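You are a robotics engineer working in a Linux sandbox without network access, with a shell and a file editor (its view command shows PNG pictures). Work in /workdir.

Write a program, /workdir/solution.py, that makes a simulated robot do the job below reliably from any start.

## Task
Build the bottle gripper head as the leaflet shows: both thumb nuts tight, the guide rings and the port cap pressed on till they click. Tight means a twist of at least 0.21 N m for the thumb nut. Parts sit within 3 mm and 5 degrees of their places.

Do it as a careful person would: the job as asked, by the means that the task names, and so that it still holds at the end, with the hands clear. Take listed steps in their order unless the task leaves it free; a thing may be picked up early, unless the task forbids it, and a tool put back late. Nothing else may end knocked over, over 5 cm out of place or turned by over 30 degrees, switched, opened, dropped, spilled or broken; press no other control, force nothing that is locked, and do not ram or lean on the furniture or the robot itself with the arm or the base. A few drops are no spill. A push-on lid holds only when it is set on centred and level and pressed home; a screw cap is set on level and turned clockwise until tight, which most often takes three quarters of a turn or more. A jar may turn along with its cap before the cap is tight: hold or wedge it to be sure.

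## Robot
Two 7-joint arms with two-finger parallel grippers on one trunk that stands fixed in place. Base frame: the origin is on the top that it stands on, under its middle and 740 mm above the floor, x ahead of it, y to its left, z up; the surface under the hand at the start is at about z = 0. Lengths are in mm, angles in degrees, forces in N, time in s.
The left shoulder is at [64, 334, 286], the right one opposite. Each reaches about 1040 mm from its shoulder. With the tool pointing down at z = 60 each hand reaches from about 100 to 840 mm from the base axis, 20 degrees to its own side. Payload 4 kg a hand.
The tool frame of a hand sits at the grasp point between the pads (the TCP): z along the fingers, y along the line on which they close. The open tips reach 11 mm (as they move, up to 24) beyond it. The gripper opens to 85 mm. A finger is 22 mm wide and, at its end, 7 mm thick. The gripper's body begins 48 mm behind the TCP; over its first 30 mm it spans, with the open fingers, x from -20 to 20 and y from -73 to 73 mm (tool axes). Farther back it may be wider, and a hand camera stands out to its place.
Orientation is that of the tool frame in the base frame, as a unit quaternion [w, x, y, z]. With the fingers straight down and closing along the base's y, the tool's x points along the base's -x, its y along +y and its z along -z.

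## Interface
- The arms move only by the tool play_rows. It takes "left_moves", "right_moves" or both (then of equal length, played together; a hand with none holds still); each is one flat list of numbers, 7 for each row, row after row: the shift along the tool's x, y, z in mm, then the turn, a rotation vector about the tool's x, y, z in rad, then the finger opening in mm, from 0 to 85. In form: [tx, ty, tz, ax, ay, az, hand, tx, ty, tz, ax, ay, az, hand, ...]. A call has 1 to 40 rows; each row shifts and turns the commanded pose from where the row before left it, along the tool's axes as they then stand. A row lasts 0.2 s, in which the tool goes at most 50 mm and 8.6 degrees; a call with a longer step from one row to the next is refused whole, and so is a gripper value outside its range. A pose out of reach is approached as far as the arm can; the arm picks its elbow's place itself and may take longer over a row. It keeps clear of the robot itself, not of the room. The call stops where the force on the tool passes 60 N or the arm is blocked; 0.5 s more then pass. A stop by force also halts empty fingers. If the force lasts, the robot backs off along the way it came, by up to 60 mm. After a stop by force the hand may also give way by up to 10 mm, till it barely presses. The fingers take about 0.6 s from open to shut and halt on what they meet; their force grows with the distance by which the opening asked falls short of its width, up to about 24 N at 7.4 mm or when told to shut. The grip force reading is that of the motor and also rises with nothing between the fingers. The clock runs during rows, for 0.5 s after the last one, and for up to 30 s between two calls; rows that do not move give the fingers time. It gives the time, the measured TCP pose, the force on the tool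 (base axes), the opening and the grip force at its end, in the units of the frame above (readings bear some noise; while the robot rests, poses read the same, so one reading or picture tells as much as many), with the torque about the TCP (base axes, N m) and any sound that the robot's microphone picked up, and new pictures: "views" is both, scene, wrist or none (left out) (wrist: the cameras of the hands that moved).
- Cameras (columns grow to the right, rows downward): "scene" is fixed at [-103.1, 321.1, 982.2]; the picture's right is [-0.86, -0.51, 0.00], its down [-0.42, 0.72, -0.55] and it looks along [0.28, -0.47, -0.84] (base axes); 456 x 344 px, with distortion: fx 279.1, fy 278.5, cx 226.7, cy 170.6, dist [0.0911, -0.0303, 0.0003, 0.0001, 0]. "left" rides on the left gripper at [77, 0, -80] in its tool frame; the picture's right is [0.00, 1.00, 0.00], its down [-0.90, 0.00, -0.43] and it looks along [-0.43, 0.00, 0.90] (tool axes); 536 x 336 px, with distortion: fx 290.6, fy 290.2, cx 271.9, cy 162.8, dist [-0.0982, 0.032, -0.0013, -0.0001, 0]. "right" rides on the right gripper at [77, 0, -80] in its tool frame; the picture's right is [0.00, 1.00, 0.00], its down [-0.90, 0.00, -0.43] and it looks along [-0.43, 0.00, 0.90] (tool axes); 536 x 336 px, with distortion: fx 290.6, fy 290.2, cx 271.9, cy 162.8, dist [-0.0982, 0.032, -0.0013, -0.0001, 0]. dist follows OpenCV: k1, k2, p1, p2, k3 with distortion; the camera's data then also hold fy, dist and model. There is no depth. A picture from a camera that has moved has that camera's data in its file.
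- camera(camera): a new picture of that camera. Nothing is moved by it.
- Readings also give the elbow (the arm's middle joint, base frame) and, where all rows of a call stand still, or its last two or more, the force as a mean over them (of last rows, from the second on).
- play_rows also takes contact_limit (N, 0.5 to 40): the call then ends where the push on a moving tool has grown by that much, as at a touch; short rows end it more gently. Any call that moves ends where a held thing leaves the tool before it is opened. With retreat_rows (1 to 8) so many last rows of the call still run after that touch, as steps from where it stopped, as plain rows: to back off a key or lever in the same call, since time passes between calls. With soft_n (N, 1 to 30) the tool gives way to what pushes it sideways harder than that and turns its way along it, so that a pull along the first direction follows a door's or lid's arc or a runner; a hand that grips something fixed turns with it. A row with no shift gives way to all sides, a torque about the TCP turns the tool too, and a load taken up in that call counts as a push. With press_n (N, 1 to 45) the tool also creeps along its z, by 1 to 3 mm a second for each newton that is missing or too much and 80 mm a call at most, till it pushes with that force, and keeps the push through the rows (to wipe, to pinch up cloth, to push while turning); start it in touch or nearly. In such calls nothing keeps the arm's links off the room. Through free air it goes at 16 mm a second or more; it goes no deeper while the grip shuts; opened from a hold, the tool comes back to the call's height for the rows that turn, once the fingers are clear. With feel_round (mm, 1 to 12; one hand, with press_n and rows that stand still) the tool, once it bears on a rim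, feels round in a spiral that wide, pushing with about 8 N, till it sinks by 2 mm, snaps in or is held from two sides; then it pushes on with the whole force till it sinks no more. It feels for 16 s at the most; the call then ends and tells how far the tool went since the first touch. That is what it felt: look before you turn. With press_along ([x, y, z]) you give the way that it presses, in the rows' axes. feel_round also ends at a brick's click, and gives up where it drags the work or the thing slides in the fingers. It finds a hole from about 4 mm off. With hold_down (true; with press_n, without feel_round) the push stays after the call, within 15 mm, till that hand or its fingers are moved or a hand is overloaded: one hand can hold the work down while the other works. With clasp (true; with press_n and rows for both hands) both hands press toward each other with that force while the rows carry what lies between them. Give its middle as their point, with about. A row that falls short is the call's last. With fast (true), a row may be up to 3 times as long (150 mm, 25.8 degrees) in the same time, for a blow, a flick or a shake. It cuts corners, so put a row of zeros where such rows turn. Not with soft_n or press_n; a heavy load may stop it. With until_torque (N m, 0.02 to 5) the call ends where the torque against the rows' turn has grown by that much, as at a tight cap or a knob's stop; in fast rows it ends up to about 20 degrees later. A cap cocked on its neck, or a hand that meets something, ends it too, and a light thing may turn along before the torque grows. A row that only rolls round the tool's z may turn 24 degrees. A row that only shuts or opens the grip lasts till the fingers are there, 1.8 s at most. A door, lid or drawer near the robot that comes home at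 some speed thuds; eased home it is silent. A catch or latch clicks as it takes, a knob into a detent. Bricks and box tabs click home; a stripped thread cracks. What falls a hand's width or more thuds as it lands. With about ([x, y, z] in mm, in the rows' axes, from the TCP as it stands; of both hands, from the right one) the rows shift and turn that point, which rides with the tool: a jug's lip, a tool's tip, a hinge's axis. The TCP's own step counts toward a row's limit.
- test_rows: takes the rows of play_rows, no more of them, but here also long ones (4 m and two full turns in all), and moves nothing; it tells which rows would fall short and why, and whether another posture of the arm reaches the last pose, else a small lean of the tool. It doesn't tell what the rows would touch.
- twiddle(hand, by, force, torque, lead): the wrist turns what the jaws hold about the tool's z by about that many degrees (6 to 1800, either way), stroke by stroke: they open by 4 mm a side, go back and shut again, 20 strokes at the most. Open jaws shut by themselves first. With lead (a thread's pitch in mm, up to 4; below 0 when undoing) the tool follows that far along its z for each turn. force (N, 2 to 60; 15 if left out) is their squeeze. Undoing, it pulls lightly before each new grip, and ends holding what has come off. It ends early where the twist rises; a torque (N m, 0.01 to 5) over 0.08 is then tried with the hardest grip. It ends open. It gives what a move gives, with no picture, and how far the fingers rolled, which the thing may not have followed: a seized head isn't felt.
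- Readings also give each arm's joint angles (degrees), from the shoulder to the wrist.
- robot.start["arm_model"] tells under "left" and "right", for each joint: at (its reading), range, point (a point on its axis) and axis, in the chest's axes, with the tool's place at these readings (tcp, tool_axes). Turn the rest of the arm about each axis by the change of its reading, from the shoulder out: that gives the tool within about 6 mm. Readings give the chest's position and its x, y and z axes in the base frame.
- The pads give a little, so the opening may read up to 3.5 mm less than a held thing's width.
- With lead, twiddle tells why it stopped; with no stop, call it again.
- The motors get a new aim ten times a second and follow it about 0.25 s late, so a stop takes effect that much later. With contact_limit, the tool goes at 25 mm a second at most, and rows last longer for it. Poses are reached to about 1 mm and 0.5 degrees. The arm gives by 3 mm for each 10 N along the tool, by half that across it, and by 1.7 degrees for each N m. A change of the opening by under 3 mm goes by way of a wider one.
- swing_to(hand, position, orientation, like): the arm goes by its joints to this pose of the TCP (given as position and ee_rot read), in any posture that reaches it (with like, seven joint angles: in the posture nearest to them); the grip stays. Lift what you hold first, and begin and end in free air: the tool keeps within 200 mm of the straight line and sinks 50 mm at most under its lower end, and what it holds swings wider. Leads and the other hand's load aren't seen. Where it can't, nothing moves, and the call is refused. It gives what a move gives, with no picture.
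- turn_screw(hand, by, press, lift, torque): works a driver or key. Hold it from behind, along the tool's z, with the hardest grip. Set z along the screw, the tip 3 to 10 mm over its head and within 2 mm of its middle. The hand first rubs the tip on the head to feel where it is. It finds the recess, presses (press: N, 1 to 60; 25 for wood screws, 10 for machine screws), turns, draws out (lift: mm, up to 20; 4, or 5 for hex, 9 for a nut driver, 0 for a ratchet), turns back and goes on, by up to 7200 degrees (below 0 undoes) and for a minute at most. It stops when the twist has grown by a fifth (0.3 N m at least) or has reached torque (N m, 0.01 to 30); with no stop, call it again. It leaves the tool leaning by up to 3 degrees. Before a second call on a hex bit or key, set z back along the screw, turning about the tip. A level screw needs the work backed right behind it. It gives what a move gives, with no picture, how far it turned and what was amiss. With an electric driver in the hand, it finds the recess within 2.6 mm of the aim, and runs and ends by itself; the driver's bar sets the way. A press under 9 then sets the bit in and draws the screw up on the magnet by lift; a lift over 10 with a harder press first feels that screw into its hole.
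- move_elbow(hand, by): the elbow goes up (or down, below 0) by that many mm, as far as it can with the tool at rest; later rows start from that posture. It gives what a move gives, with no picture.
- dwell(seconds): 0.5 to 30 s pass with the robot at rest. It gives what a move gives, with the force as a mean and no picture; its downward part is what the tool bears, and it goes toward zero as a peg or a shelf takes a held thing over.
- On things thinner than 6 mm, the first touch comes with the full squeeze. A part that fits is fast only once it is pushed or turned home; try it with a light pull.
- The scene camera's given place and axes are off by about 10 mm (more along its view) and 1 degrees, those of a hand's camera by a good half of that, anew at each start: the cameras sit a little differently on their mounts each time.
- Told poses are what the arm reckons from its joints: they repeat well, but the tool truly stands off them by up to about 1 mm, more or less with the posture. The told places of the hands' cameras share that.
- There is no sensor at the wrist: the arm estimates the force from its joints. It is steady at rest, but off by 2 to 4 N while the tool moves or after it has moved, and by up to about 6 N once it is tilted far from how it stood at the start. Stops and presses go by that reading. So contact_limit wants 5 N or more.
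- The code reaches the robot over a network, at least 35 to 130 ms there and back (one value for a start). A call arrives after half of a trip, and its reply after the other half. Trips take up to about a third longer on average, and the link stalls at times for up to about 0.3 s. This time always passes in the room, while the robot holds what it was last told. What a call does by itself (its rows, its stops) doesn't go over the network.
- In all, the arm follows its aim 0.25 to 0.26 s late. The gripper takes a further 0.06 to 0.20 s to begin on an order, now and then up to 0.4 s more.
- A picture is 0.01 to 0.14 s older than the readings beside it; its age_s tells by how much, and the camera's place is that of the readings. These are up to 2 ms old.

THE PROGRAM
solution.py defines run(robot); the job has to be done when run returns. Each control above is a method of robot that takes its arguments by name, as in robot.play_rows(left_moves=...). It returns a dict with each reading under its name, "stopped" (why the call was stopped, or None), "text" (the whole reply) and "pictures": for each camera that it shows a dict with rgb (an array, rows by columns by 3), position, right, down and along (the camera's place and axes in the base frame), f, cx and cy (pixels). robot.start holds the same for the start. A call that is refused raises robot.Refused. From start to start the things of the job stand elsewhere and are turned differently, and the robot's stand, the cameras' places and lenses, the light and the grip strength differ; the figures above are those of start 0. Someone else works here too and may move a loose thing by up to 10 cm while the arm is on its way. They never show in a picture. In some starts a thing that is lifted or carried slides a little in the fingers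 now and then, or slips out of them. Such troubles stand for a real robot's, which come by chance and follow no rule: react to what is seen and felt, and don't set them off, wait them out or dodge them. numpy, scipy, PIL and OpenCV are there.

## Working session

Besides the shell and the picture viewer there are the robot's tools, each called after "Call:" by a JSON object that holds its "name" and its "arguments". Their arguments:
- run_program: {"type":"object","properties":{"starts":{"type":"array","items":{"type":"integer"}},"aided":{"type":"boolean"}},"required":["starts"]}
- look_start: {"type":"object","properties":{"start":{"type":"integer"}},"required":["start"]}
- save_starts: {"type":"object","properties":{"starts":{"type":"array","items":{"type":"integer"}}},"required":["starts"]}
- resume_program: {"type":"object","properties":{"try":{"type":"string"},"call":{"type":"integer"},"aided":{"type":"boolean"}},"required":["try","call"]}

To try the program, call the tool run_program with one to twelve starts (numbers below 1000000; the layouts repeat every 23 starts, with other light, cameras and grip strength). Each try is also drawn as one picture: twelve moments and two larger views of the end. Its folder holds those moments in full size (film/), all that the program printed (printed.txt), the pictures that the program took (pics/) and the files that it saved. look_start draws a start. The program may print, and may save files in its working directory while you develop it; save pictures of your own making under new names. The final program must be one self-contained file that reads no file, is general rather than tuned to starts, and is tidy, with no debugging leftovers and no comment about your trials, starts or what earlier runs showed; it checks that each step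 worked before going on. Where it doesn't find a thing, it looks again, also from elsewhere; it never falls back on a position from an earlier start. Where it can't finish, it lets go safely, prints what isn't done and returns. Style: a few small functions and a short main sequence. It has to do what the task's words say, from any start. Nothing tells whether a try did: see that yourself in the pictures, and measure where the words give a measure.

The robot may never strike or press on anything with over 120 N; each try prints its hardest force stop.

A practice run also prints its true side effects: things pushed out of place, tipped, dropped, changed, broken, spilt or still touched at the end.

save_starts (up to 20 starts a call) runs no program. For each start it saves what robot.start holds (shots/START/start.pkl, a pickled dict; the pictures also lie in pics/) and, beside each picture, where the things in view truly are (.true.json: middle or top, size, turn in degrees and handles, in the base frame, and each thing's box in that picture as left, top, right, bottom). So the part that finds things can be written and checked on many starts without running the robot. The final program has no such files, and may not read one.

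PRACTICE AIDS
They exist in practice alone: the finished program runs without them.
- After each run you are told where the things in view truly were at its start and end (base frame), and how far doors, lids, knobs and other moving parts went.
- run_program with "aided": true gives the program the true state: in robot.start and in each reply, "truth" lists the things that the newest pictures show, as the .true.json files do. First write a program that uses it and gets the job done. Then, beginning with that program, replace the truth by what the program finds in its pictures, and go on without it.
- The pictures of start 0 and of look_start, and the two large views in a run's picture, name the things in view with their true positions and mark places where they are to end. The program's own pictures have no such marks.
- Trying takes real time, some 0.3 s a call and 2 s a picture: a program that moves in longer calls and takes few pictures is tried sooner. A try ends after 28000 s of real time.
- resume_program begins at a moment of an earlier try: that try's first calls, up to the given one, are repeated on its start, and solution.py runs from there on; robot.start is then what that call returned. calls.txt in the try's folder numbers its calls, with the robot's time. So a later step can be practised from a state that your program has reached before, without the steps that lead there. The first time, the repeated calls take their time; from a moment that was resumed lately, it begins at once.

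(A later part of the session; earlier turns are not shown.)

View /workdir/view/a.png

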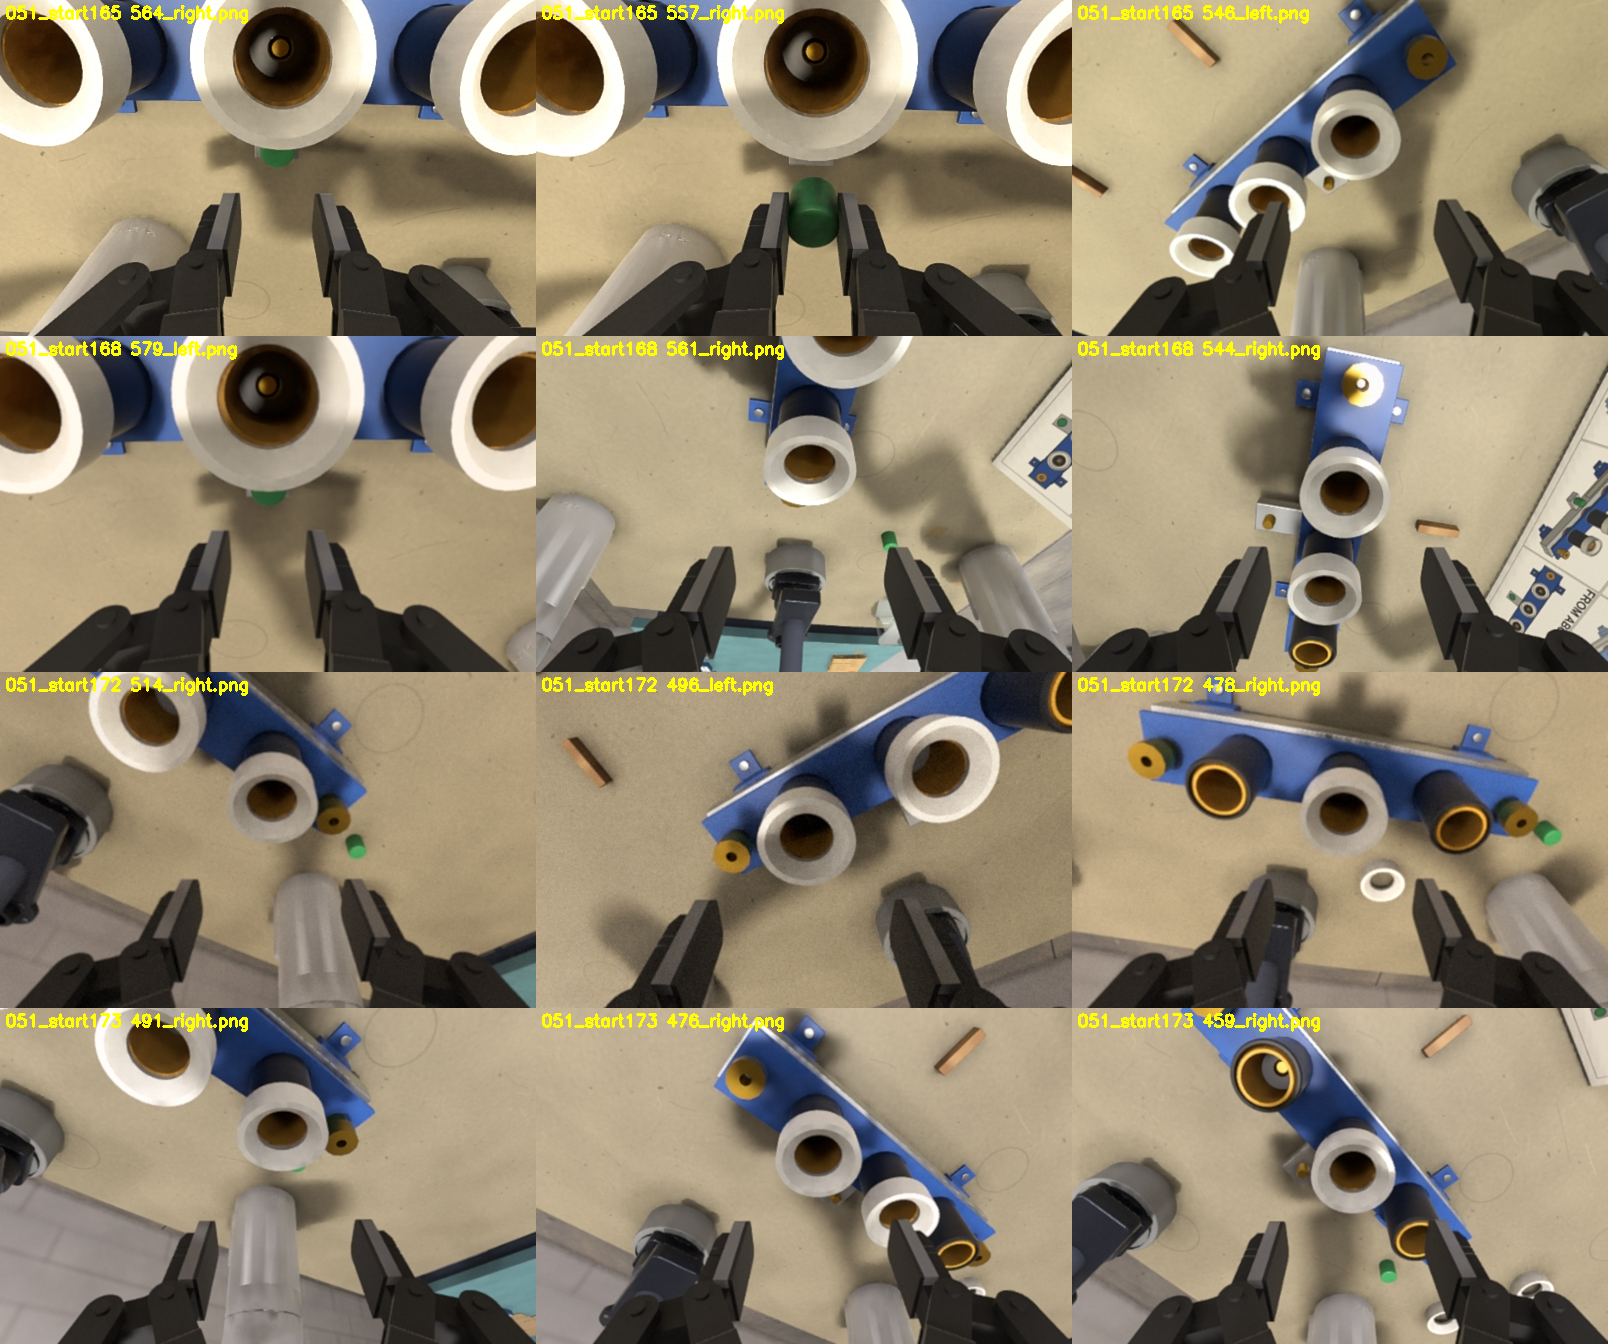

